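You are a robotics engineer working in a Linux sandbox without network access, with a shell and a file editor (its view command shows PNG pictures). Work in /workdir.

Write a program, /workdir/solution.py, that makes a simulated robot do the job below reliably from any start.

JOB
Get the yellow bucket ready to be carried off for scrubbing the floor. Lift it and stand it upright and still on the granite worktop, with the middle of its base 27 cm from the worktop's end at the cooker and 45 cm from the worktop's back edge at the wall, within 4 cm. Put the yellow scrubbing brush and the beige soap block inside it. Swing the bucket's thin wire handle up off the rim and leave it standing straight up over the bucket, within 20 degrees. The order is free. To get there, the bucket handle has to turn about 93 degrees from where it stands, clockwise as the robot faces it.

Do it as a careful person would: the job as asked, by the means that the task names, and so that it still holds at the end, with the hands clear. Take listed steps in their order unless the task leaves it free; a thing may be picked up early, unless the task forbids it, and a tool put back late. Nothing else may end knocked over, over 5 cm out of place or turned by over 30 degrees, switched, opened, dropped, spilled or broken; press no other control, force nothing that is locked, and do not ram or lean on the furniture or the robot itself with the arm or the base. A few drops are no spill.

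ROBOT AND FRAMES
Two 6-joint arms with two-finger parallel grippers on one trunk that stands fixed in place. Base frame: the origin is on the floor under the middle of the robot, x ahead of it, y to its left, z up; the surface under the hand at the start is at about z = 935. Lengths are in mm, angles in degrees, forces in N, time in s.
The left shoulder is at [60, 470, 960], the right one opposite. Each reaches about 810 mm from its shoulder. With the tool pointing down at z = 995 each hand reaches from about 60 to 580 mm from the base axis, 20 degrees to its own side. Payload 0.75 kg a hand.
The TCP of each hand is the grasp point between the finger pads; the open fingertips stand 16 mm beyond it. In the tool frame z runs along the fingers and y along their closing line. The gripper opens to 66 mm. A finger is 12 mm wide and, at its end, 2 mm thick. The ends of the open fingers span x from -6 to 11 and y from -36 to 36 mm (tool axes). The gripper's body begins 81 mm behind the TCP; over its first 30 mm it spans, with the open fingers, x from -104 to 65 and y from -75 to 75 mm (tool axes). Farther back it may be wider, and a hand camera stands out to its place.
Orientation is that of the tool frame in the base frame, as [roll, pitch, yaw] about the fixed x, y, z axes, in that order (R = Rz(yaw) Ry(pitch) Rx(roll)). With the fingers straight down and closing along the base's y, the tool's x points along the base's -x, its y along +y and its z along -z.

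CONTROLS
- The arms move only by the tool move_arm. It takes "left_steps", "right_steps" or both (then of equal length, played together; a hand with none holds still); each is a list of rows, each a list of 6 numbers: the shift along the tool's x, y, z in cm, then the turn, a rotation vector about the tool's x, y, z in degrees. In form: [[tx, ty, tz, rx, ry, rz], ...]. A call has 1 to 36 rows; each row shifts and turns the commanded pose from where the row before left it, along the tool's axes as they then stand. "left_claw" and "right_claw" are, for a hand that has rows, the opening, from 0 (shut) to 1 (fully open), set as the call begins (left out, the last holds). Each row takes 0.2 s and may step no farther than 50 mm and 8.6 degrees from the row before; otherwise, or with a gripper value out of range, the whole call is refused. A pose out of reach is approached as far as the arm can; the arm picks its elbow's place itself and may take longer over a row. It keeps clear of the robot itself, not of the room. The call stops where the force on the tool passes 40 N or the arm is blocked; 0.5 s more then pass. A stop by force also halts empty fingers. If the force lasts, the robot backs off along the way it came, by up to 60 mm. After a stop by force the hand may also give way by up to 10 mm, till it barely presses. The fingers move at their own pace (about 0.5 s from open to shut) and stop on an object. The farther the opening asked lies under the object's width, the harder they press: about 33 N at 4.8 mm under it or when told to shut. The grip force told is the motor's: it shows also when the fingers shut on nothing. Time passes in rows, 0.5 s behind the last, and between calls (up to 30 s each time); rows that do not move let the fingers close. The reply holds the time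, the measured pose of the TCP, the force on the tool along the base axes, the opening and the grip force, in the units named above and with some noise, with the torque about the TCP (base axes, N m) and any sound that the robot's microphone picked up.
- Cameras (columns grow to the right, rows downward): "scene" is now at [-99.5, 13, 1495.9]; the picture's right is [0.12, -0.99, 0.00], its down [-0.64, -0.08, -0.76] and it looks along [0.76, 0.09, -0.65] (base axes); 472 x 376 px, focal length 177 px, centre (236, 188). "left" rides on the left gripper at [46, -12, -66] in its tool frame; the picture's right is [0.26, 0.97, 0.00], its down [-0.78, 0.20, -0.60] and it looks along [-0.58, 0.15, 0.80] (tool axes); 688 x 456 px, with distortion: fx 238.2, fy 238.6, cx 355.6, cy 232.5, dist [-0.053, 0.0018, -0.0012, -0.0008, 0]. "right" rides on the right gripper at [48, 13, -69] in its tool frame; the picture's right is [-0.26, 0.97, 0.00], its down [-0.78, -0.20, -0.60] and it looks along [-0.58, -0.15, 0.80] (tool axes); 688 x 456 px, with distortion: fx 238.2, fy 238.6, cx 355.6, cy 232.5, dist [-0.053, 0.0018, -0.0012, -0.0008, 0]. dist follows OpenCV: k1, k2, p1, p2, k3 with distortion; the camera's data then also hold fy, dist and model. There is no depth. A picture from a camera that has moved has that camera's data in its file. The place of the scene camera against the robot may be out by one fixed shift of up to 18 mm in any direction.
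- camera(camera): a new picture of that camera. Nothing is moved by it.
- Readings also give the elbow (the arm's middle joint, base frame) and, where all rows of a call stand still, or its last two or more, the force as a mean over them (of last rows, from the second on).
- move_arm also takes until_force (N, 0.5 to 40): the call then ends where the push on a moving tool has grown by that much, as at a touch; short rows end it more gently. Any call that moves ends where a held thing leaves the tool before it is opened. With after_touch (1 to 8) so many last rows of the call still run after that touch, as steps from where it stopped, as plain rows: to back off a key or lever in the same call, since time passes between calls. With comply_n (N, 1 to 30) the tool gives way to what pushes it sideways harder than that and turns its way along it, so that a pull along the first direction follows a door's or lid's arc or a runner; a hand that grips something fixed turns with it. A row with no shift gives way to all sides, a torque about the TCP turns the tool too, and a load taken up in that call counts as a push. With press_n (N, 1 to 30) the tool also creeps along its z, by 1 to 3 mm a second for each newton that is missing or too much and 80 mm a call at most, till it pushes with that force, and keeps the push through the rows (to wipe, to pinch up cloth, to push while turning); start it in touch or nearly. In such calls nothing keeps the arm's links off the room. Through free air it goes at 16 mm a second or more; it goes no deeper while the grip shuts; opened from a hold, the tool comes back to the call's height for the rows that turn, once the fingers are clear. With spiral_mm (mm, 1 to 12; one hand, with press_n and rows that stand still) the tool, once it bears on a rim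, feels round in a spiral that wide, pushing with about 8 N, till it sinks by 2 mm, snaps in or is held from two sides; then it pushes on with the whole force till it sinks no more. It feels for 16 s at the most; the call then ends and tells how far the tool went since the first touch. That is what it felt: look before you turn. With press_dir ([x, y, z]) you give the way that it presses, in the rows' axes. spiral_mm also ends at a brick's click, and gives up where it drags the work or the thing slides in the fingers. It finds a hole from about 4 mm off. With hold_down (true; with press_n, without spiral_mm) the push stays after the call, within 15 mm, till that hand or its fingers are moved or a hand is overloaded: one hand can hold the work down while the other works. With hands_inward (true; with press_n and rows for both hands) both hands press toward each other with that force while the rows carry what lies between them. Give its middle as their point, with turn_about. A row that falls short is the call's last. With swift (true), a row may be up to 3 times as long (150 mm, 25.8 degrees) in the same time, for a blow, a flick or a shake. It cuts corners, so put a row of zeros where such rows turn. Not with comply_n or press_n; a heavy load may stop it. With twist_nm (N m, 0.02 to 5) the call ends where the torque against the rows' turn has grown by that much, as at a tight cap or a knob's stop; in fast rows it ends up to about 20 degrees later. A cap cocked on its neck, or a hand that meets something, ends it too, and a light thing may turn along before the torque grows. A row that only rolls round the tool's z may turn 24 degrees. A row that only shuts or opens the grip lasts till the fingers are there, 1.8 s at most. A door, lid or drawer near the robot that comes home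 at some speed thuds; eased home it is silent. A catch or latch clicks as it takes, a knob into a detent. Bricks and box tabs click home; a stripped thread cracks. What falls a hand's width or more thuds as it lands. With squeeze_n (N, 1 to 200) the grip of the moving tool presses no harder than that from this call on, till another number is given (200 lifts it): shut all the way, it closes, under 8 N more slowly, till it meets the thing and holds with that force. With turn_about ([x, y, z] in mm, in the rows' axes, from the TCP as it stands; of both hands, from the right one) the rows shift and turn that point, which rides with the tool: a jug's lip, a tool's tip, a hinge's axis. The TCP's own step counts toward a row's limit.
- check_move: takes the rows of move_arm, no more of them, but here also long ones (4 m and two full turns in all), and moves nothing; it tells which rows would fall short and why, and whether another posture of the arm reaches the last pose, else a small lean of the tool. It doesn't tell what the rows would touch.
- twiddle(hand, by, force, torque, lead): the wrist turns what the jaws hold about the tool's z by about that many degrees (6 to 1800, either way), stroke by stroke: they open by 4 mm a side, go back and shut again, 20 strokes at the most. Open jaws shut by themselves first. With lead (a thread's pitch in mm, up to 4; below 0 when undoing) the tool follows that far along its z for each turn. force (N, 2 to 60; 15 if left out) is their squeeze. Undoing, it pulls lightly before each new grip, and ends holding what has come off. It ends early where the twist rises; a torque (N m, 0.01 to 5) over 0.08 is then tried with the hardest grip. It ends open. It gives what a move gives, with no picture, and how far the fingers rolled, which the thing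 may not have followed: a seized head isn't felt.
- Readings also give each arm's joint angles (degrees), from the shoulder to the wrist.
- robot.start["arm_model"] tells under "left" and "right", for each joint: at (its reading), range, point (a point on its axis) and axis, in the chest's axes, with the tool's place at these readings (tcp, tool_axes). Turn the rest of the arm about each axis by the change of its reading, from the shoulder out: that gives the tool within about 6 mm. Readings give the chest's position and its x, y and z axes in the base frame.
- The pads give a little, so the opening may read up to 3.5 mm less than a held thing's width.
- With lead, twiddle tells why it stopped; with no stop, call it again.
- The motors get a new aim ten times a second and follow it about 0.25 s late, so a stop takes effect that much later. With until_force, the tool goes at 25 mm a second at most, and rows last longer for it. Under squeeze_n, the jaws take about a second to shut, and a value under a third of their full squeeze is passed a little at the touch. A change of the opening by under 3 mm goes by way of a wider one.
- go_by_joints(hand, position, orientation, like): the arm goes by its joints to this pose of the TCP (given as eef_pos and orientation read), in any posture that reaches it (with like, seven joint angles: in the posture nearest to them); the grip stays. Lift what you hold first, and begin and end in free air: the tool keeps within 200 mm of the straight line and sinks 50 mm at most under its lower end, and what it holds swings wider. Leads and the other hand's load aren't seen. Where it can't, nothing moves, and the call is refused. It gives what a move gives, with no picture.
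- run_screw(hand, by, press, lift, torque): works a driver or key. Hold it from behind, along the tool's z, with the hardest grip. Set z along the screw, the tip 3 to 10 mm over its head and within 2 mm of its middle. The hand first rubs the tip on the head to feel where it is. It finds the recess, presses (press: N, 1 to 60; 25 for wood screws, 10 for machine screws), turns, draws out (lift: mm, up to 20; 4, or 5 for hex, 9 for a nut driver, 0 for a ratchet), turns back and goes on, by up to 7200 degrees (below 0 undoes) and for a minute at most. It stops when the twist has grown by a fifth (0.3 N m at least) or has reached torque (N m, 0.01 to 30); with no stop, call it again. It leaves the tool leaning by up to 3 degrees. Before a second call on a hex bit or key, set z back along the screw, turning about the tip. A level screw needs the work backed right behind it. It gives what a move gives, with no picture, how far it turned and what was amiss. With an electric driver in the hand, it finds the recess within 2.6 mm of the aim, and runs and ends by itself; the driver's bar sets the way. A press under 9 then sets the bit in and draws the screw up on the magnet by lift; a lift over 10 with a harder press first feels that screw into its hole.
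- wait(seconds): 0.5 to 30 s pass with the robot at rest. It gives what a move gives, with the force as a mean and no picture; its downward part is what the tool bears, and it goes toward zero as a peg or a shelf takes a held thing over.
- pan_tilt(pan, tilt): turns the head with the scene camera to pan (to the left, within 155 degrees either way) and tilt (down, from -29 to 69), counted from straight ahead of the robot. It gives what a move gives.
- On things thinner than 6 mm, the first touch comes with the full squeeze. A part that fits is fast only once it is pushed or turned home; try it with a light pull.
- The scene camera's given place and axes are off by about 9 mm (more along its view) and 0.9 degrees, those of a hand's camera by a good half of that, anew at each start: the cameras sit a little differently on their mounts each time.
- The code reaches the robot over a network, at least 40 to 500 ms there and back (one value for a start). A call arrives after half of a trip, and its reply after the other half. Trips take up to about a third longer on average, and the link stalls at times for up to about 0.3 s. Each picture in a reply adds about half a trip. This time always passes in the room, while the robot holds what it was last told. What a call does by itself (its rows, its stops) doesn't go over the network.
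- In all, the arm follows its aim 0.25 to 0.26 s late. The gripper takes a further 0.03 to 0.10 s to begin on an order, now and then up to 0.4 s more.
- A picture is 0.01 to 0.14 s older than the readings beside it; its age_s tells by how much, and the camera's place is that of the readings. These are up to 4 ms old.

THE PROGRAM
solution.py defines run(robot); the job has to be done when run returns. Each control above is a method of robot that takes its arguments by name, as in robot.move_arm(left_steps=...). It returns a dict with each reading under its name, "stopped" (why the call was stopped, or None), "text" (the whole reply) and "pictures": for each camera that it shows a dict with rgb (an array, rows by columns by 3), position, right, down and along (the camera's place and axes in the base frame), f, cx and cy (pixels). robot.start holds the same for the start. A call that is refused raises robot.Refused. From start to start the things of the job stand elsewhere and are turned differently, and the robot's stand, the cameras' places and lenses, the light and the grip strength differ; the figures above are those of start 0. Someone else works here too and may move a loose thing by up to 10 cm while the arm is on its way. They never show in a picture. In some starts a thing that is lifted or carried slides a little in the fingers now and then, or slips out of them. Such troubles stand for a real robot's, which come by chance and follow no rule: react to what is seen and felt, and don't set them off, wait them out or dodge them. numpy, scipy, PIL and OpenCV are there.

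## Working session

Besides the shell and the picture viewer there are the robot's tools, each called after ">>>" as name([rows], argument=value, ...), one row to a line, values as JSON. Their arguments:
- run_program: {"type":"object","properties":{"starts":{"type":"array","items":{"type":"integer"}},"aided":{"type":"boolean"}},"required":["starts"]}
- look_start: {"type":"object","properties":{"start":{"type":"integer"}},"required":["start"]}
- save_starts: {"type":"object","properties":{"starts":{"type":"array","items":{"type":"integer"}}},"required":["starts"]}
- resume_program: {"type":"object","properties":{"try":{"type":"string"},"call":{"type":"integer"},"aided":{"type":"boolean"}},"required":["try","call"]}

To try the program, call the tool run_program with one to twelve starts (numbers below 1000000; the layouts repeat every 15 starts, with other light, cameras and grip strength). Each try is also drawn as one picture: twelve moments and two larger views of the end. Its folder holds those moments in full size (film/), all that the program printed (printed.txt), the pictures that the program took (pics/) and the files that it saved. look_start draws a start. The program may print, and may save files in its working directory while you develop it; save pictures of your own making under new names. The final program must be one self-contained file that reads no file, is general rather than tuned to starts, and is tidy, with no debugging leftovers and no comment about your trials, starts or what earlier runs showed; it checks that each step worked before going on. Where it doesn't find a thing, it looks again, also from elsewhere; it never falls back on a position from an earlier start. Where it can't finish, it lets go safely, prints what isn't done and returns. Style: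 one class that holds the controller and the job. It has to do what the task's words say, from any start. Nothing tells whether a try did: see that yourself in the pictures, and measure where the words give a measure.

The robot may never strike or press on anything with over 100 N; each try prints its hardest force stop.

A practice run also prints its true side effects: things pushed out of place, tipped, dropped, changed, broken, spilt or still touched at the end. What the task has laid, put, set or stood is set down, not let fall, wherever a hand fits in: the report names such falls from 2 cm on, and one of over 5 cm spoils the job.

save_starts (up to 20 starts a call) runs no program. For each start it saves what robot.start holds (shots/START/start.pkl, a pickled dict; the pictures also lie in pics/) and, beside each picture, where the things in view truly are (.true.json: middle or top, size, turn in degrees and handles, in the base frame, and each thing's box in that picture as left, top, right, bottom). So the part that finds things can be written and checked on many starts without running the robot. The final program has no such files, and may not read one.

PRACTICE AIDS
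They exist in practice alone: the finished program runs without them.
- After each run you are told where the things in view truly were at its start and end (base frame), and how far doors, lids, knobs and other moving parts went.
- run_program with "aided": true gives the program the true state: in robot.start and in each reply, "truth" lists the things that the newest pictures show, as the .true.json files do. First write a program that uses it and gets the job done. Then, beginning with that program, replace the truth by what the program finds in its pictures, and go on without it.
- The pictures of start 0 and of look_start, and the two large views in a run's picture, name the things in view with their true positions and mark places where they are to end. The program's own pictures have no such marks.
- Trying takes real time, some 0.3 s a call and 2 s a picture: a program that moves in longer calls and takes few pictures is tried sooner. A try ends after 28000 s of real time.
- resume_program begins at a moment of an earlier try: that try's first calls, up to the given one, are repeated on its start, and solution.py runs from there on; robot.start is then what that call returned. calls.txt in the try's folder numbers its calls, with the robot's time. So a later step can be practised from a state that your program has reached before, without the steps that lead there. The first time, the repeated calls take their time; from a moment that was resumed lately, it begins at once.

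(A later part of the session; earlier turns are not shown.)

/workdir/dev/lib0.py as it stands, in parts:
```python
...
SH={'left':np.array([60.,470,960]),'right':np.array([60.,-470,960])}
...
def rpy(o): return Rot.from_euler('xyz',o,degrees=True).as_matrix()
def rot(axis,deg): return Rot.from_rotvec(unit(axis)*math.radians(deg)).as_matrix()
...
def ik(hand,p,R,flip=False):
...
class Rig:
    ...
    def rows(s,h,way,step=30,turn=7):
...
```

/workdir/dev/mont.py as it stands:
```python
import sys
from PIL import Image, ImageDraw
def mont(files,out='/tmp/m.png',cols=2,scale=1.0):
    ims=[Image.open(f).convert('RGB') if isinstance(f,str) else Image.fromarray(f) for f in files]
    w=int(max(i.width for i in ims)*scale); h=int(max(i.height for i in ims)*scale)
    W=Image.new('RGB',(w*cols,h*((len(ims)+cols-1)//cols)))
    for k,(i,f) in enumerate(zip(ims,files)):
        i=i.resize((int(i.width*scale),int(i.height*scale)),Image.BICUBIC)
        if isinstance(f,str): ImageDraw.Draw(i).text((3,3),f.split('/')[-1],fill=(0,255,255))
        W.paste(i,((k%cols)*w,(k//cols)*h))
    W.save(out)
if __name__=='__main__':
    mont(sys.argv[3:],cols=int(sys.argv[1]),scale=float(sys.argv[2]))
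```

>>> run_program(starts=[0,16])

```text
start 0: the program ran to its end; ended at 144 s after 101 calls; force stops 0; side effects: none; picture: runs/004_start0/film.png
truly, at the start (base frame, mm): bucket middle [470.0, -140.0, 1055.0], turned 180.0 degrees; far worktop top [510.0, 170.0, 949.0], turned -90.0 degrees; scrubbing brush middle [575.0, 287.0, 991.0], turned 91.0 degrees; soap block middle [439.0, 344.0, 968.0], turned -25.0 degrees; bucket handle middle [470.0, -34.0, 1139.0], turned to 93.0 degrees (shut 93.0, open -93.0); front left burner knob middle [318.0, -473.0, 832.0], turned to 0.0 degrees (shut 0.0, open 180.0); back left burner knob middle [318.0, -545.0, 832.0], turned to 0.0 degrees (shut 0.0, open 180.0); oven dial middle [318.0, -340.0, 832.0], turned to 0.0 degrees (shut 0.0, open 240.0); middle burner knob middle [318.0, -618.0, 832.0], turned to 0.0 degrees (shut 0.0, open 180.0); cooker glass lid middle [542.0, -675.0, 940.0], turned to -0.0 degrees (shut 0.0, open 90.0); oven light button middle [323.0, -750.0, 850.0], slid to -0.0 (shut 0.0, open 3.0)
truly, at the end (base frame, mm): bucket middle [470.0, -140.0, 1055.0], turned 180.0 degrees; far worktop top [510.0, 170.0, 949.0], turned -90.0 degrees; scrubbing brush middle [575.0, 287.0, 991.0], turned 91.0 degrees; soap block middle [439.0, 344.0, 968.0], turned -25.0 degrees; bucket handle middle [470.0, -34.0, 1139.0], turned to 93.0 degrees (shut 93.0, open -93.0); front left burner knob middle [318.0, -473.0, 832.0], turned to 0.0 degrees (shut 0.0, open 180.0); back left burner knob middle [318.0, -545.0, 832.0], turned to 0.0 degrees (shut 0.0, open 180.0); oven dial middle [318.0, -340.0, 832.0], turned to 0.0 degrees (shut 0.0, open 240.0); middle burner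 knob middle [318.0, -618.0, 832.0], turned to 0.0 degrees (shut 0.0, open 180.0); cooker glass lid middle [542.0, -675.0, 940.0], turned to -0.0 degrees (shut 0.0, open 90.0); oven light button middle [323.0, -750.0, 850.0], slid to -0.0 (shut 0.0, open 3.0)
truly, parts that move: bucket handle turns from 93 (shut) to -93 (open) degrees: 93 at the start, 93 to 93 on the way, 93 at the end; front left burner knob turns from 0 (shut) to 180 (open) degrees: 0 at the start, 0 to 0 on the way, 0 at the end; back left burner knob turns from 0 (shut) to 180 (open) degrees: 0 at the start, 0 to 0 on the way, 0 at the end; oven dial turns from 0 (shut) to 240 (open) degrees: 0 at the start, 0 to 0 on the way, 0 at the end; middle burner knob turns from 0 (shut) to 180 (open) degrees: 0 at the start, 0 to 0 on the way, 0 at the end; cooker glass lid turns from 0 (shut) to 90 (open) degrees: -0 at the start, -0 to -0 on the way, -0 at the end; oven light button slides from 0 (shut) to 3 (open) mm: -0 at the start, -0 to -0 on the way, -0 at the end
 F=[14.0, 0.6, 9.2] w=65.9 gf=0.1 q=[-7.0, -14.4, 0.0, 83.4, 25.0, 80.6, -21.0] stop=None pics=[]
[126.6] small right p=[ 427.9 -432.  1226.9] err=[-2.6  0.6 -1.5] rerr=[-0.2 -0.   0.1] F=[-10.8, 3.1, -12.7] w=65.9 gf=0.0 q=[-7.2, -13.6, 0.0, 81.1, 25.2, 81.5, -21.1] stop=None pics=[]
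[128.2] wait right p=[ 428.2 -432.1 1227.1] err=[-2.3  0.5 -1.3] rerr=[-0.2 -0.   0.1] F=[-10.2, 1.9, -12.8] w=65.9 gf=0.1 q=[-7.3, -13.6, 0.0, 81.0, 25.2, 81.5, -21.1] stop=None pics=[]
[130.2] rand right p=[ 377.6 -477.9 1200.5] err=[ 4.2 -1.6 -3.2] rerr=[ 0.4  1.1 -0.1] F=[10.5, -2.6, 11.4] w=65.9 gf=0.0 q=[-5.8, -21.6, 0.0, 89.3, 7.1, 83.9, -59.0] stop=None pics=[]
[131.0] small right p=[ 375.1 -473.7 1192. ] err=[ 3.4 -1.8 -3.5] rerr=[0.1 1.2 0.1] F=[10.6, -2.9, 11.3] w=65.9 gf=0.0 q=[-4.8, -22.7, 0.0, 91.9, 6.5, 82.3, -58.6] stop=None pics=[]
[132.0] small right p=[ 373.8 -488.4 1189.9] err=[ 3.1 -0.6 -3.8] rerr=[0.2 1.  0.2] F=[11.2, -1.0, 9.5] w=65.9 gf=0.1 q=[-8.7, -22.8, 0.0, 92.5, 8.4, 82.3, -62.3] stop=None pics=[]
[133.0] small right p=[ 370.6 -480.8 1193. ] err=[ 4.  -2.4 -9.8] rerr=[ 0.2  1.3 -0. ] F=[3.5, -1.0, -7.2] w=65.9 gf=0.1 q=[-6.7, -23.2, 0.0, 92.0, 7.4, 83.0, -60.2] stop=None pics=[]
[134.6] wait right p=[ 369.9 -480.5 1194. ] err=[ 3.3 -2.1 -8.8] rerr=[0.2 1.2 0.1] F=[3.4, -1.7, -5.9] w=65.9 gf=0.0 q=[-6.7, -23.3, 0.0, 92.0, 7.4, 83.1, -60.2] stop=None pics=[]
[136.4] rand right p=[ 503.8 -443.7 1103.8] err=[-0.8  2.   0.8] rerr=[-0.1  0.1 -0.2] F=[-17.2, -1.9, -10.8] w=65.9 gf=0.0 q=[3.0, 16.8, 0.0, 59.0, 0.9, 101.4, -60.0] stop=None pics=[]
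[137.6] small right p=[ 516.2 -439.4 1100.1] err=[0.5 0.2 1. ] rerr=[-0.2  0.2 -0.1] F=[-20.8, -2.6, -13.1] w=65.9 gf=0.0 q=[3.5, 19.9, 0.0, 55.0, 0.8, 102.4, -59.6] stop=None pics=[]
[138.8] small right p=[ 501.2 -445.1 1086.4] err=[  5.4   3.3 -12.7] rerr=[-0.3  2.  -0.1] F=[22.8, 2.2, 10.0] w=65.9 gf=0.0 q=[2.8, 16.9, 0.0, 62.3, 0.8, 99.9, -60.3] stop=None pics=[]
[139.8] small right p=[ 512.3 -446.3 1093.2] err=[-1.3  1.3  0.2] rerr=[-0.3  0.3 -0.1] F=[-19.7, 1.6, -11.5] w=65.9 gf=0.1 q=[2.6, 18.4, 0.0, 58.7, 0.8, 100.3, -60.5] stop=None pics=[]
[141.3] wait right p=[ 512.8 -446.5 1093.3] err=[-0.8  1.1  0.3] rerr=[-0.2  0.2 -0.1] F=[-19.0, -0.1, -10.3] w=65.9 gf=0.1 q=[2.6, 18.5, 0.0, 58.5, 0.8, 100.3, -60.5] stop=None pics=[]
[143.9] back right p=[ 306.  -471.1 1156.4] err=[ 6.  -1.1 -1.6] rerr=[-0.   0.3  0.3] F=[11.7, 0.0, 9.0] w=65.9 gf=0.1 q=[-0.3, -18.4, 0.0, 90.5, 0.0, 108.3, -0.6] stop=None pics=[]

start 16: the program ran to its end; ended at 171 s after 101 calls; force stops 0; side effects: none; picture: runs/004_start16/film.png
truly, at the start (base frame, mm): bucket middle [543.0, -84.0, 1055.0], turned -90.0 degrees; far worktop top [460.0, 170.0, 949.0], turned -90.0 degrees; scrubbing brush middle [543.0, 310.0, 991.0], turned -1.0 degrees; soap block middle [385.0, 255.0, 968.0], turned -176.0 degrees; bucket handle middle [437.0, -85.0, 1139.0], turned to 93.0 degrees (shut 93.0, open -93.0); front left burner knob middle [268.0, -473.0, 832.0], turned to 0.0 degrees (shut 0.0, open 180.0); back left burner knob middle [268.0, -545.0, 832.0], turned to 0.0 degrees (shut 0.0, open 180.0); oven dial middle [268.0, -340.0, 832.0], turned to 0.0 degrees (shut 0.0, open 240.0); cooker glass lid middle [492.0, -675.0, 940.0], turned to -0.0 degrees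 (shut 0.0, open 90.0); middle burner knob middle [268.0, -618.0, 832.0], turned to 0.0 degrees (shut 0.0, open 180.0); coffee cup middle [692.0, 636.0, 1196.0], turned 71.0 degrees
truly, at the end (base frame, mm): bucket middle [543.0, -84.0, 1055.0], turned -90.0 degrees; far worktop top [460.0, 170.0, 949.0], turned -90.0 degrees; scrubbing brush middle [543.0, 310.0, 991.0], turned -1.0 degrees; soap block middle [385.0, 255.0, 968.0], turned -176.0 degrees; bucket handle middle [437.0, -85.0, 1139.0], turned to 93.0 degrees (shut 93.0, open -93.0); front left burner knob middle [268.0, -473.0, 832.0], turned to 0.0 degrees (shut 0.0, open 180.0); back left burner knob middle [268.0, -545.0, 832.0], turned to 0.0 degrees (shut 0.0, open 180.0); cooker glass lid middle [492.0, -675.0, 940.0], turned to -0.0 degrees (shut 0.0, open 90.0); oven dial middle [268.0, -340.0, 832.0], turned to 0.0 degrees (shut 0.0, open 240.0); middle burner knob middle [268.0, -618.0, 832.0], turned to 0.0 degrees (shut 0.0, open 180.0); coffee cup middle [692.0, 636.0, 1196.0], turned 71.0 degrees
truly, parts that move: bucket handle turns from 93 (shut) to -93 (open) degrees: 93 at the start, 93 to 93 on the way, 93 at the end; front left burner knob turns from 0 (shut) to 180 (open) degrees: 0 at the start, 0 to 0 on the way, 0 at the end; back left burner knob turns from 0 (shut) to 180 (open) degrees: 0 at the start, 0 to 0 on the way, 0 at the end; oven dial turns from 0 (shut) to 240 (open) degrees: 0 at the start, 0 to 0 on the way, 0 at the end; cooker glass lid turns from 0 (shut) to 90 (open) degrees: -0 at the start, -0 to -0 on the way, -0 at the end; middle burner knob turns from 0 (shut) to 180 (open) degrees: 0 at the start, 0 to 0 on the way, 0 at the end
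, -0.4, 11.7] w=66.1 gf=0.1 q=[-6.9, -14.6, 0.0, 83.5, 24.8, 80.4, -20.8] stop=None pics=[]
[150.6] small right p=[ 427.4 -432.4 1225.5] err=[-3.1  0.2 -2.9] rerr=[-0.3  0.1 -0.1] F=[-11.5, 3.2, -14.2] w=66.1 gf=0.1 q=[-7.2, -13.8, 0.0, 81.5, 24.9, 81.2, -20.9] stop=None pics=[]
[152.4] wait right p=[ 427.8 -432.5 1225.9] err=[-2.7  0.1 -2.5] rerr=[-0.3  0.1 -0.1] F=[-11.2, 3.6, -13.4] w=66.1 gf=0.1 q=[-7.2, -13.7, 0.0, 81.3, 24.9, 81.2, -20.9] stop=None pics=[]
[154.7] rand right p=[ 376.9 -476.6 1201. ] err=[ 3.5 -0.3 -2.7] rerr=[ 0.3  0.8 -0.1] F=[11.6, -2.3, 11.6] w=66.1 gf=0.1 q=[-5.5, -21.9, 0.0, 89.5, 6.8, 83.7, -58.7] stop=None pics=[]
[155.8] small right p=[ 375.6 -474.2 1192.6] err=[ 3.9 -2.3 -2.9] rerr=[-0.1  1.1  0.3] F=[11.5, -3.2, 12.9] w=66.1 gf=0.0 q=[-4.8, -22.6, 0.0, 91.8, 6.4, 82.3, -58.7] stop=None pics=[]
[157.1] small right p=[ 374.2 -488.4 1191.8] err=[ 3.5 -0.6 -1.9] rerr=[-0.1  0.8  0.2] F=[10.8, -0.2, 9.6] w=66.1 gf=0.0 q=[-8.4, -22.8, 0.0, 92.1, 8.1, 82.3, -62.2] stop=None pics=[]
[158.4] small right p=[ 370.8 -479.1 1193.9] err=[ 4.2 -0.7 -8.9] rerr=[0.1 1.6 0.2] F=[2.2, -1.1, -9.2] w=66.1 gf=0.0 q=[-6.2, -22.9, 0.0, 91.5, 7.0, 83.6, -59.8] stop=None pics=[]
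[160.2] wait right p=[ 370.6 -478.9 1194.9] err=[ 4.  -0.5 -7.9] rerr=[0.  1.6 0.2] F=[2.2, -1.3, -8.0] w=66.1 gf=0.0 q=[-6.1, -23.0, 0.0, 91.3, 7.0, 83.7, -59.8] stop=None pics=[]
[162.3] rand right p=[ 502.3 -448.2 1101.6] err=[-2.3 -2.5 -1.4] rerr=[ 0.1 -0.1 -0.2] F=[-21.3, -1.8, -12.7] w=66.1 gf=0.1 q=[2.3, 16.1, 0.0, 60.5, 1.1, 100.4, -60.7] stop=None pics=[]
[163.6] small right p=[ 514.2 -440.6 1098.3] err=[-1.5 -1.  -0.8] rerr=[ 0.  -0.1  0.2] F=[-22.2, -1.6, -13.2] w=66.1 gf=0.0 q=[3.2, 19.0, 0.0, 56.8, 1.0, 101.2, -60.2] stop=None pics=[]
[165.1] small right p=[ 501.4 -446.4 1086.4] err=[  5.6   2.  -12.7] rerr=[-0.1  1.5  0.2] F=[24.7, 1.2, 9.8] w=66.1 gf=0.0 q=[2.6, 16.6, 0.0, 62.8, 1.0, 99.3, -60.8] stop=None pics=[]
[166.3] small right p=[ 512.4 -446.4 1091.8] err=[-1.2  1.2 -1.2] rerr=[-0.   0.3  0.2] F=[-22.3, -1.0, -13.0] w=66.1 gf=0.1 q=[2.6, 18.4, 0.0, 59.0, 1.0, 100.0, -60.9] stop=None pics=[]
[168.2] wait right p=[ 512.8 -446.4 1092.3] err=[-0.8  1.2 -0.7] rerr=[-0.   0.3  0.2] F=[-20.4, -0.6, -11.5] w=66.1 gf=0.1 q=[2.6, 18.5, 0.0, 58.8, 1.0, 100.1, -60.9] stop=None pics=[]
[171.1] back right p=[ 305.3 -470.5 1156.2] err=[ 5.3 -0.5 -1.8] rerr=[-0.   0.3  0.7] F=[13.2, 1.0, 9.2] w=66.1 gf=0.0 q=[-0.1, -18.5, 0.0, 90.6, 0.0, 108.3, -0.8] stop=None pics=[]
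```

```bash
cd /workdir/dev; cat > a1.py <<'EOF'
from lib0 import *
import sys
np.set_printoptions(precision=2,suppress=True,linewidth=200)
for d in ['004_start0','004_start16']:
    L=pickle.load(open(f'../runs/{d}/log.pkl','rb'))
    for h in SH:
        prev=None; rows=[]
        for tag,rep,cmd in L:
            s=ik(h,*cmd[h])
            if s is None: continue
            qc=s[0]; qm=np.array(rep[h+'_joint angles'])
            qm2=ik(h,rep[h+'_eef_pos'],rpy(rep[h+'_orientation']))
            if prev is not None and np.abs(qc-prev[0]).max()>0.01:
                rows.append((qc,qm,qm-prev[1],qm2[0]))
            prev=(qc,qm)
        qc,qm,dq,qm2=[np.array(x) for x in zip(*rows)]
        print(d,h,'ik check',np.abs(qm2-qm).mean(0))
        for j in (0,1,3,4,5,6):
            e=qm[:,j]-qc[:,j]
            up=dq[:,j]>0.35; dn=dq[:,j]<-0.35
            print('  j',j,'up %.2f+-%.2f'%(e[up].mean(),e[up].std()),'down %.2f+-%.2f'%(e[dn].mean(),e[dn].std()))
        if d.endswith('t0') and h=='left':
            o=np.argsort(qc[:,1])
            for i in o: print(qc[i,[1,3,5]],(qm-qc)[i,[1,3,5]],dq[i,[1,3,5]])
EOF
python3 a1.py; cd ../runs/004_start0/pics; ls | grep png; python3 /workdir/dev/mont.py 2 1.3 $(ls *.png | grep -v 000_)
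```

```text
000_left.png
000_right.png
000_scene.png
004_right.png
005_scene.png
007_right.png
008_scene.pngTraceback (most recent call last):
  File "/workdir/dev/a1.py", line 11, in <module>
    qc=s[0]; qm=np.array(rep[h+'_joint angles'])
                         ~~~^^^^^^^^^^^^^^^^^^^
KeyError: 'left_joint angles'
```

View /tmp/m.png

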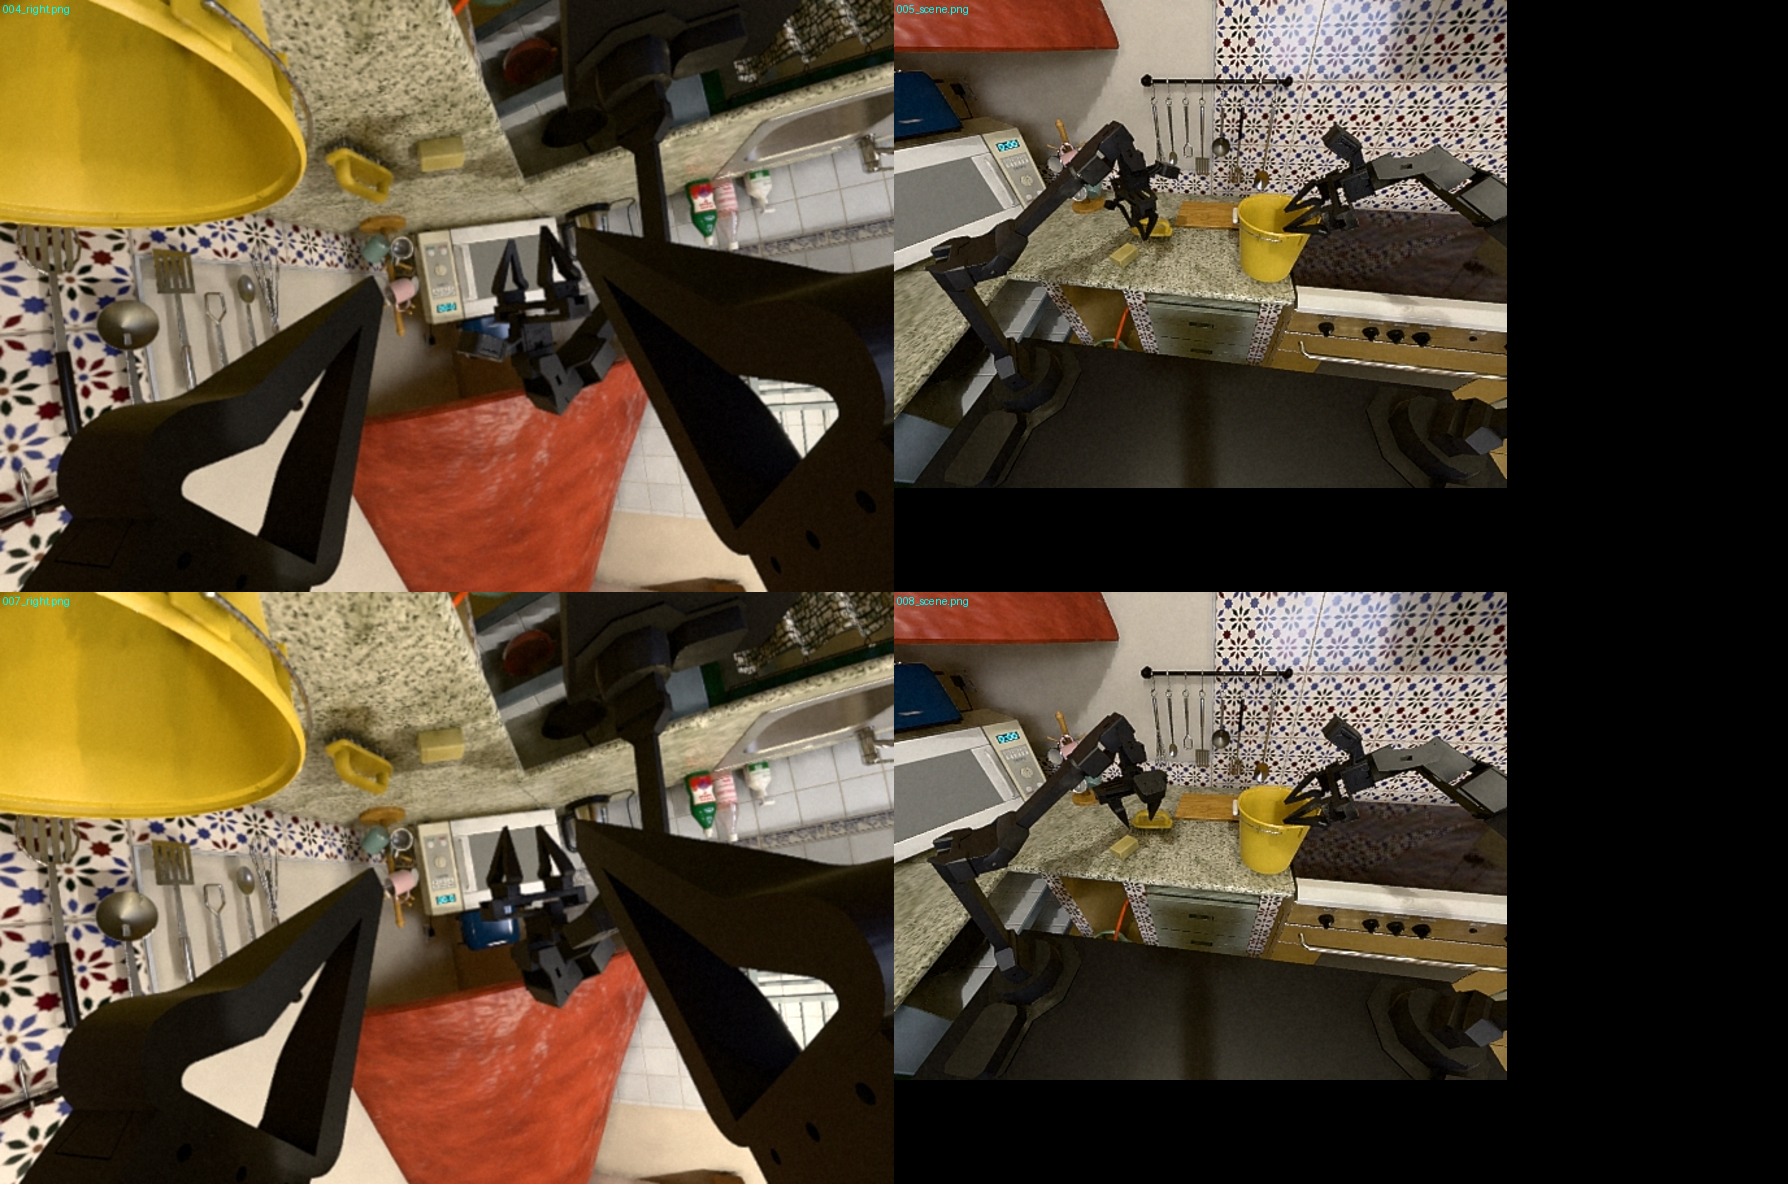

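```bash
cd /workdir/dev; sed -i "s/            s=ik(h,\*cmd\[h\])/            if h+'_eef_pos' not in rep: continue\n            s=ik(h,*cmd[h])/" a1.py; python3 a1.py; python3 -c "
import pickle
L=pickle.load(open('../runs/003_start0/log.pkl','rb'))
print([ (k) for k in L[3][1]], L[3][1]['truth'][0], L[0][1].get('truth'))"
```

```text
004_start0 left ik check [0.03 0.12 0.   0.15 0.04 0.08 0.06]
  j 0 up 0.08+-0.15 down 0.39+-0.19
  j 1 up 0.12+-0.44 down 1.53+-0.49
  j 3 up -0.53+-0.45 down 0.37+-0.47
  j 4 up -0.62+-0.23 down -0.24+-0.25
  j 5 up 0.05+-0.32 down 0.51+-0.24
  j 6 up -0.27+-0.31 down 0.22+-0.31
[-29.97  97.45  74.98] [ 1.17 -0.45  0.42] [-2.2  2.7  0. ]
[-28.73  96.11  75.96] [ 0.93 -0.21  0.34] [-2.5  4.2 -0.1]
[-27.93  94.66  75.6 ] [ 1.33 -0.36 -0.2 ] [-24.2  16.4   9.7]
[-25.06  90.99  76.4 ] [-0.24  0.71  0.  ] [ 3.5 -5.3  1. ]
[-24.25 103.51  70.06] [ 1.15 -0.31  0.24] [-0.5  3.4 -1.5]
[-23.33 101.38  71.17] [-0.17 -0.38  0.53] [ 4.4  5.  -4.6]
[-22.17  99.    72.  ] [-0.43  0.8  -0.2 ] [ 0.9 -1.2  0.1]
[-21.15 100.76  69.49] [-0.35  0.74  0.31] [ 1.6 -1.7 -0.5]
[-19.68  91.21 108.47] [ 0.78  0.49 -0.27] [-18.9  12.3  21.4]
[-7.93 80.31 71.79] [ 1.63 -0.71  0.51] [-16.1  22.9 -13.1]
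[-7.93 78.59 72.68] [ 1.73 -0.59  0.42] [-0.5  1.1  0. ]
[-7.04 79.49 72.46] [ 0.74 -0.89  0.54] [-0.1  0.6 -0.1]
[-6.35 87.01 85.91] [ 1.65 -0.61  0.29] [-2.5  3.9 -0.4]
[-5.99 80.12 66.34] [ 1.09  0.38 -0.04] [ 0.1 -0.4  1.3]
[-5.69 76.42 73.09] [-0.01  0.48  0.01] [ 0.6 -2.7  0.8]
[-5.3  86.94 84.85] [ 0.6  -0.54  0.25] [ 0.   0.  -1.1]
[-5.06 80.53 64.89] [0.06 0.37 0.11] [ 1.3  2.2 -8. ]
[-3.93 84.49 86.03] [ 1.43 -0.99  0.57] [-11.2  32.3 -34. ]
[-3.51 78.36 65.26] [ 1.11 -0.46  0.44] [ 0.  -0.1  0. ]
[-2.44 77.64 65.03] [0.04 0.36 0.67] [ 2.5 -2.5 -0.6]
[-2.32 82.42 86.47] [0.12 0.08 0.13] [ 0.3 -1.   0. ]
[-1.65 78.06 88.31] [ 1.75 -0.56  0.49] [ -8.6  26.8 -26.2]
[-1.45 79.82 86.4 ] [ 1.55 -0.72  0.5 ] [ 0.   3.8 -3.6]
[-0.55 75.38 90.02] [ 0.65  0.72 -0.12] [ 0.  -1.4  1.1]
[-0.55 74.78 90.55] [ 0.65  0.52 -0.05] [ 0.  -0.8  0.6]
[ 5.52 63.93 81.94] [ 2.38 -1.23  0.86] [-2.   2.8 -0.8]
[ 6.01 61.34 83.94] [ 1.89 -0.14  0.46] [ 0.  -1.5  1.6]
[  7.43  51.57 114.71] [ 1.27 -0.77  0.59] [ 0.5 -0.3  0.6]
[ 7.47 61.13 82.58] [ 2.43 -1.23  1.02] [ -9.   15.3 -21.1]
[  7.82  51.49 114.41] [ 0.88 -0.89  0.69] [ 0.   1.3 -1.3]
[  8.22  51.47 120.31] [0.08 0.23 0.29] [ 27.5 -39.1  11.7]
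[  8.22  51.47 120.31] [ 0.48 -0.57  0.49] [ 0.4 -0.8  0.2]
[  8.22  51.47 120.31] [ 0.48 -0.17  0.19] [ 0.   0.4 -0.3]
[  8.39  48.76 116.53] [ 0.31  0.54 -0.13] [ 0.  -1.5  1.1]
[  8.64  49.63 115.43] [-0.44  1.47 -0.73] [ 29.6 -50.3  45. ]
[ 9.58 56.53 85.08] [0.12 0.27 0.32] [ 1.8 -4.4  1. ]
[ 16.69  49.55 101.35] [0.21 0.25 0.15] [ 21.6 -36.7  16.4]
[ 17.13  46.45 103.97] [ 0.67 -0.55  0.43] [ 0.9 -3.9  2.9]
[ 18.36  46.78 102.56] [ 0.44 -0.78  0.54] [ 1.   0.1 -1.3]
[ 18.56  44.29 104.65] [0.24 0.41 0.05] [ 0.  -1.3  1.6]
004_start0 right ik check [0.03 0.11 0.   0.12 0.04 0.07 0.05]
  j 0 up -0.17+-0.28 down 0.22+-0.25
  j 1 up -0.26+-0.32 down 1.12+-0.60
  j 3 up -0.56+-0.27 down 0.32+-0.45
  j 4 up -0.30+-0.24 down -0.01+-0.24
  j 5 up -0.01+-0.34 down 0.41+-0.19
  j 6 up -0.28+-0.28 down 0.08+-0.26
004_start16 left ik check [0.04 0.1  0.   0.13 0.05 0.06 0.06]
  j 0 up 0.16+-0.18 down 0.42+-0.17
  j 1 up -0.13+-0.31 down 1.46+-0.45
  j 3 up -0.52+-0.47 down 0.38+-0.57
  j 4 up -0.81+-0.27 down -0.38+-0.34
  j 5 up 0.04+-0.30 down 0.55+-0.26
  j 6 up -0.17+-0.25 down 0.28+-0.21
004_start16 right ik check [0.03 0.11 0.   0.12 0.05 0.07 0.06]
  j 0 up -0.09+-0.19 down 0.21+-0.11
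  j 1 up -0.42+-0.19 down 1.15+-0.53
  j 3 up -0.59+-0.21 down 0.62+-0.27
  j 4 up -0.26+-0.17 down 0.05+-0.19
  j 5 up -0.14+-0.25 down 0.40+-0.24
  j 6 up -0.24+-0.19 down 0.15+-0.16
['stopped', 'text', 'taken', 'truth', 'pictures'] {'name': 'bucket', 'centre': [470.0, -140.0, 1055.0], 'size': [224.0, 221.0, 212.0], 'yaw': 180.0, 'tilt': 0, 'foot_top_z': [949.0, 1161.0]} [{'name': 'bucket', 'centre': [470.0, -140.0, 1055.0], 'size': [224.0, 221.0, 212.0], 'yaw': 180.0, 'tilt': 0, 'foot_top_z': [949.0, 1161.0]}, {'name': 'far worktop', 'top': [510.0, 170.0, 949.0], 'size': [720.0, 320.0], 'yaw': -90.0}, {'name': 'scrubbing brush', 'centre': [575.0, 287.0, 991.0], 'size': [163.0, 63.0, 84.0], 'yaw': 91.0, 'tilt': 0, 'foot_top_z': [949.0, 1033.0], 'handles': [[575.0, 277.0, 1024.0]]}, {'name': 'soap block', 'centre': [439.0, 344.0, 968.0], 'size': [85.0, 55.0, 38.0], 'yaw': -25.0, 'tilt': 0, 'foot_top_z': [949.0, 987.0]}, {'name': 'bucket handle', 'centre': [470.0, -34.0, 1139.0], 'handles': [[470.0, -23.0, 1139.0]], 'moves': 'turns', 'axis': [-1.0, 0.0, 0.0], 'pivot': [470.0, -140.0, 1145.0], 'now': 93.0, 'shut_open': [93.0, -93.0]}]
```

```bash
cd /workdir/dev; cat > cam.py <<'EOF'
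from lib0 import *
import json
from PIL import Image
class Cam:
    def __init__(s,d):
        s.p=np.array(d['position'],float); A=np.array([d['right'],d['down'],d['along']],float).T
        u,_,vt=np.linalg.svd(A); s.R=u@vt
        s.K=np.array([[d['f'],0,d['cx']],[0,d.get('fy',d['f']),d['cy']],[0,0,1.]]); s.dist=np.array(d.get('dist',[0]*5),float); s.rgb=d.get('rgb')
    def moved(s,x):
        import copy
        c=copy.copy(s); c.p=s.p+x[:3]; c.R=Rot.from_rotvec(np.radians(x[3:6])).as_matrix()@s.R; return c
    def proj(s,P):
        Q=(np.asarray(P,float).reshape(-1,3)-s.p)@s.R
        x,y=Q[:,0]/Q[:,2],Q[:,1]/Q[:,2]; r=x*x+y*y; k1,k2,p1,p2,k3=s.dist
        f=1+r*(k1+r*(k2+r*k3))
        return np.stack([(x*f+2*p1*x*y+p2*(r+2*x*x))*s.K[0,0]+s.K[0,2],(y*f+p1*(r+2*y*y)+2*p2*x*y)*s.K[1,1]+s.K[1,2]],1)
    def rays(s,uv):
        n=cv2.undistortPointsIter(np.asarray(uv,float).reshape(-1,1,2),s.K,s.dist,None,None,(3,30,1e-6)).reshape(-1,2)
        d=np.c_[n,np.ones(len(n))]@s.R.T; return d/np.linalg.norm(d,axis=1)[:,None]
    def onz(s,uv,z):
        d=s.rays(uv); return s.p+d*((z-s.p[2])/d[:,2])[:,None]
def load(f):
    d=json.load(open(f.replace('.png','.json'))); d['rgb']=np.array(Image.open(f).convert('RGB')); return Cam(d)
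def circle(c,r,z,n=90):
    a=np.linspace(0,2*np.pi,n); return np.c_[c[0]+r*np.cos(a),c[1]+r*np.sin(a),np.full(n,z)]
def draw(im,cam,P,col,k=1):
    P=np.asarray(P,float); ok=((P-cam.p)@cam.R[:,2])>0.35*np.linalg.norm(P-cam.p,axis=1)
    uv=cam.proj(P)
    for i in range(len(P)-1):
        if ok[i] and ok[i+1]: cv2.line(im,tuple((((uv[i]+.5)*k-.5)*16).astype(int)),tuple((((uv[i+1]+.5)*k-.5)*16).astype(int)),col,1,cv2.LINE_AA,4)
def box(c,size,yaw):
    R=rot([0,0,1],yaw); s=np.array(size)/2
    q=[(-1,-1,-1),(1,-1,-1),(1,1,-1),(-1,1,-1),(-1,-1,-1),(-1,-1,1),(1,-1,1),(1,-1,-1),(1,-1,1),(1,1,1),(1,1,-1),(1,1,1),(-1,1,1),(-1,1,-1),(-1,1,1),(-1,-1,1)]
    return (np.array(q)*s)@R.T+c
EOF
cat > a2.py <<'EOF'
from cam import *
from mont import mont
out=[]
for f in ['004_right','007_right','012_right','014_left','019_left','022_left','010_scene']:
    c=load(f'../runs/003_start0/pics/{f}.png'); im=c.rgb.copy()
    for r,z in ((107,1161),(78,949)): draw(im,c,circle((470,-140),r,z),(255,0,0))
    draw(im,c,box([439,344,968],[85,55,38],-25),(255,0,0)); draw(im,c,box([575,287,991],[163,63,84],91),(255,0,0))
    draw(im,c,np.linspace([320,-220,949],[320,700,949],40),(0,255,255));draw(im,c,np.linspace([950,-220,949],[950,700,949],40),(0,255,255));draw(im,c,np.linspace([320,-220,949],[950,-220,949],40),(0,255,255))
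    out.append(im)
mont(out,cols=3,scale=0.95)
EOF
python3 a2.py
```

```text
(no output)
```

View /tmp/m.png

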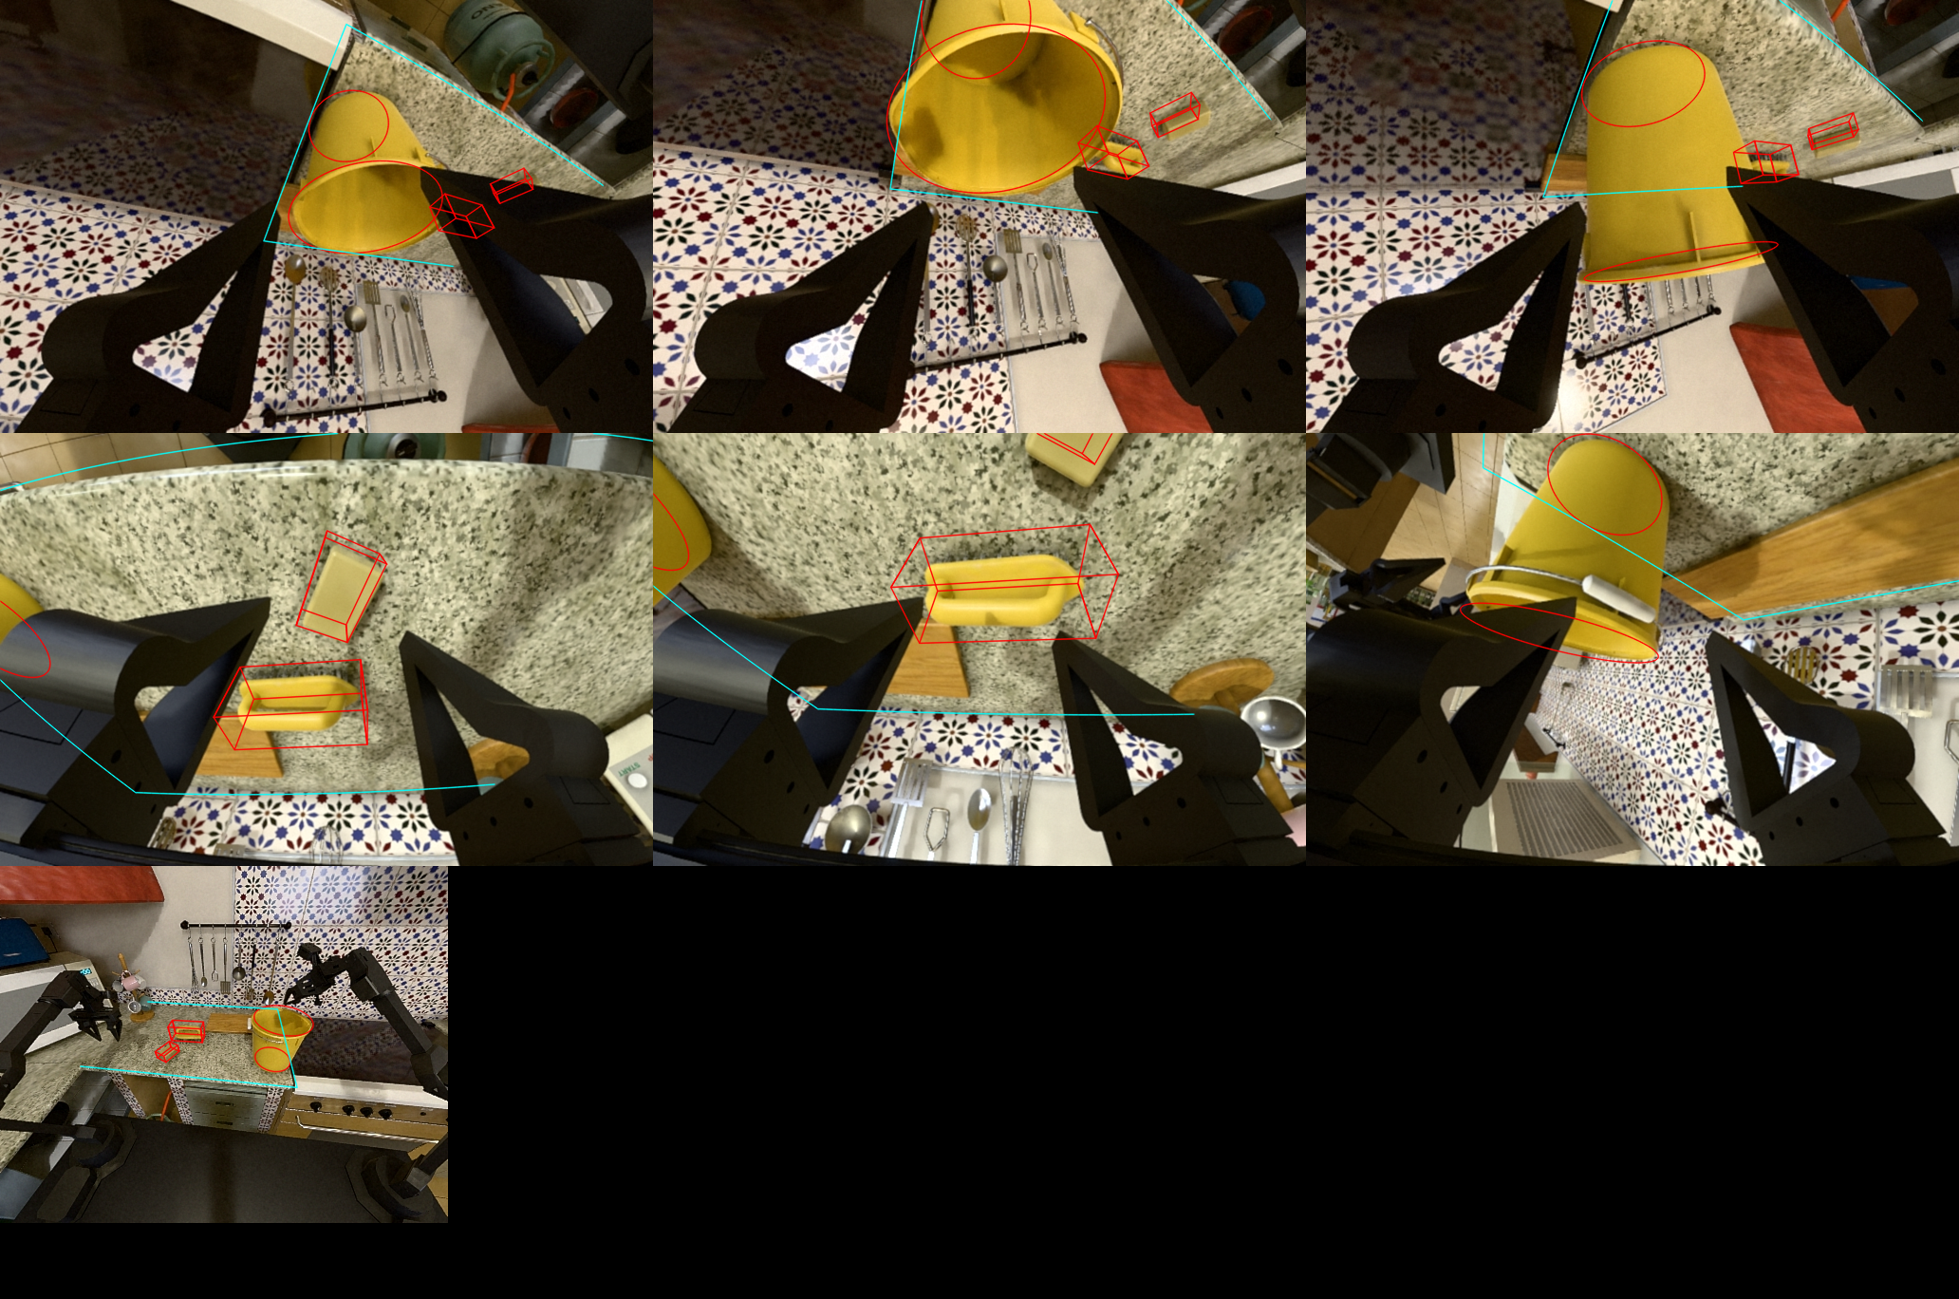

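```bash
cd /workdir/dev; cat > a3.py <<'EOF'
from lib0 import *
np.set_printoptions(precision=3,suppress=True,linewidth=200)
D={j:[] for j in (0,1,3,4,5,6)}
for d in ['003_start0','004_start0','004_start16']:
    L=pickle.load(open(f'../runs/{d}/log.pkl','rb'))
    for h in SH:
        prev=None
        for tag,rep,cmd in L:
            if h+'_eef_pos' not in rep: continue
            s=ik(h,*cmd[h]); m=ik(h,rep[h+'_eef_pos'],rpy(rep[h+'_orientation']))
            if s is None or m is None: continue
            qc=s[0]; qm=m[0]
            if h=='left': qc=qc*[-1,1,1,1,-1,1,-1]; qm=qm*[-1,1,1,1,-1,1,-1]
            if prev is not None and np.abs(qc-prev[0]).max()>0.01 and tag in('rand','small','l5','l2','l3','r2','r3'):
                p=np.array(rep[h+'_eef_pos']); R=rpy(rep[h+'_orientation'])
                reach=np.linalg.norm((p-100*R[:,2]-SH[h])[:2])/500
                for j in D:
                    dq=qm[j]-prev[1][j]
                    if abs(dq)>0.4: D[j].append((h=='left',np.sign(dq),reach,math.hypot(*R[:2,2]),(qm-qc)[j],abs(dq)))
            prev=(qc,qm)
for j,v in D.items():
    v=np.array(v)
    for s in (1,-1):
      for hand in (1,0):
        w=v[(v[:,1]==s)&(v[:,0]==hand)]
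        A=np.c_[np.ones(len(w)),w[:,2]-0.8]
        x=np.linalg.lstsq(A,w[:,4],rcond=None)[0]
        small=w[:,5]<6
        print(j,s,'L' if hand else 'R',len(w),x,'res',np.std(A@x-w[:,4]).round(2),'small',w[small,4].mean().round(2),w[small,4].std().round(2))
EOF
python3 a3.py
```

```text
0 1 L 28 [-0.344  0.683] res 0.13 small -0.36 0.12
0 1 R 32 [-0.072  0.364] res 0.25 small -0.16 0.24
0 -1 L 29 [-0.086  0.387] res 0.16 small -0.11 0.17
0 -1 R 32 [0.248 0.045] res 0.16 small 0.24 0.17
1 1 L 27 [-0.062  1.484] res 0.34 small -0.1 0.38
1 1 R 25 [-0.249  1.282] res 0.32 small -0.42 0.29
1 -1 L 23 [1.797 2.871] res 0.16 small 1.43 0.48
1 -1 R 21 [1.788 2.829] res 0.16 small 1.21 0.37
3 1 L 34 [-0.576 -1.146] res 0.37 small -0.39 0.4
3 1 R 29 [-0.561 -0.604] res 0.25 small -0.4 0.27
3 -1 L 33 [ 0.505 -1.7  ] res 0.46 small 0.5 0.42
3 -1 R 33 [ 0.391 -1.   ] res 0.52 small 0.6 0.4
4 1 L 20 [ 0.255 -0.587] res 0.22 small 0.4 0.19
4 1 R 26 [-0.088  1.035] res 0.19 small -0.23 0.22
4 -1 L 20 [ 0.717 -0.341] res 0.27 small 0.58 0.19
4 -1 R 24 [-0.038 -0.261] res 0.21 small 0.0 0.2
5 1 L 29 [0.008 0.779] res 0.29 small 0.06 0.23
5 1 R 28 [-0.126  0.044] res 0.31 small -0.09 0.3
5 -1 L 31 [0.496 0.706] res 0.24 small 0.43 0.2
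5 -1 R 31 [0.531 0.74 ] res 0.35 small 0.34 0.2
6 1 L 32 [-0.252  0.509] res 0.23 small -0.21 0.21
6 1 R 24 [-0.256 -0.144] res 0.19 small -0.22 0.21
6 -1 L 27 [0.247 0.987] res 0.22 small 0.14 0.24
6 -1 R 37 [ 0.103 -0.235] res 0.23 small 0.13 0.23
```

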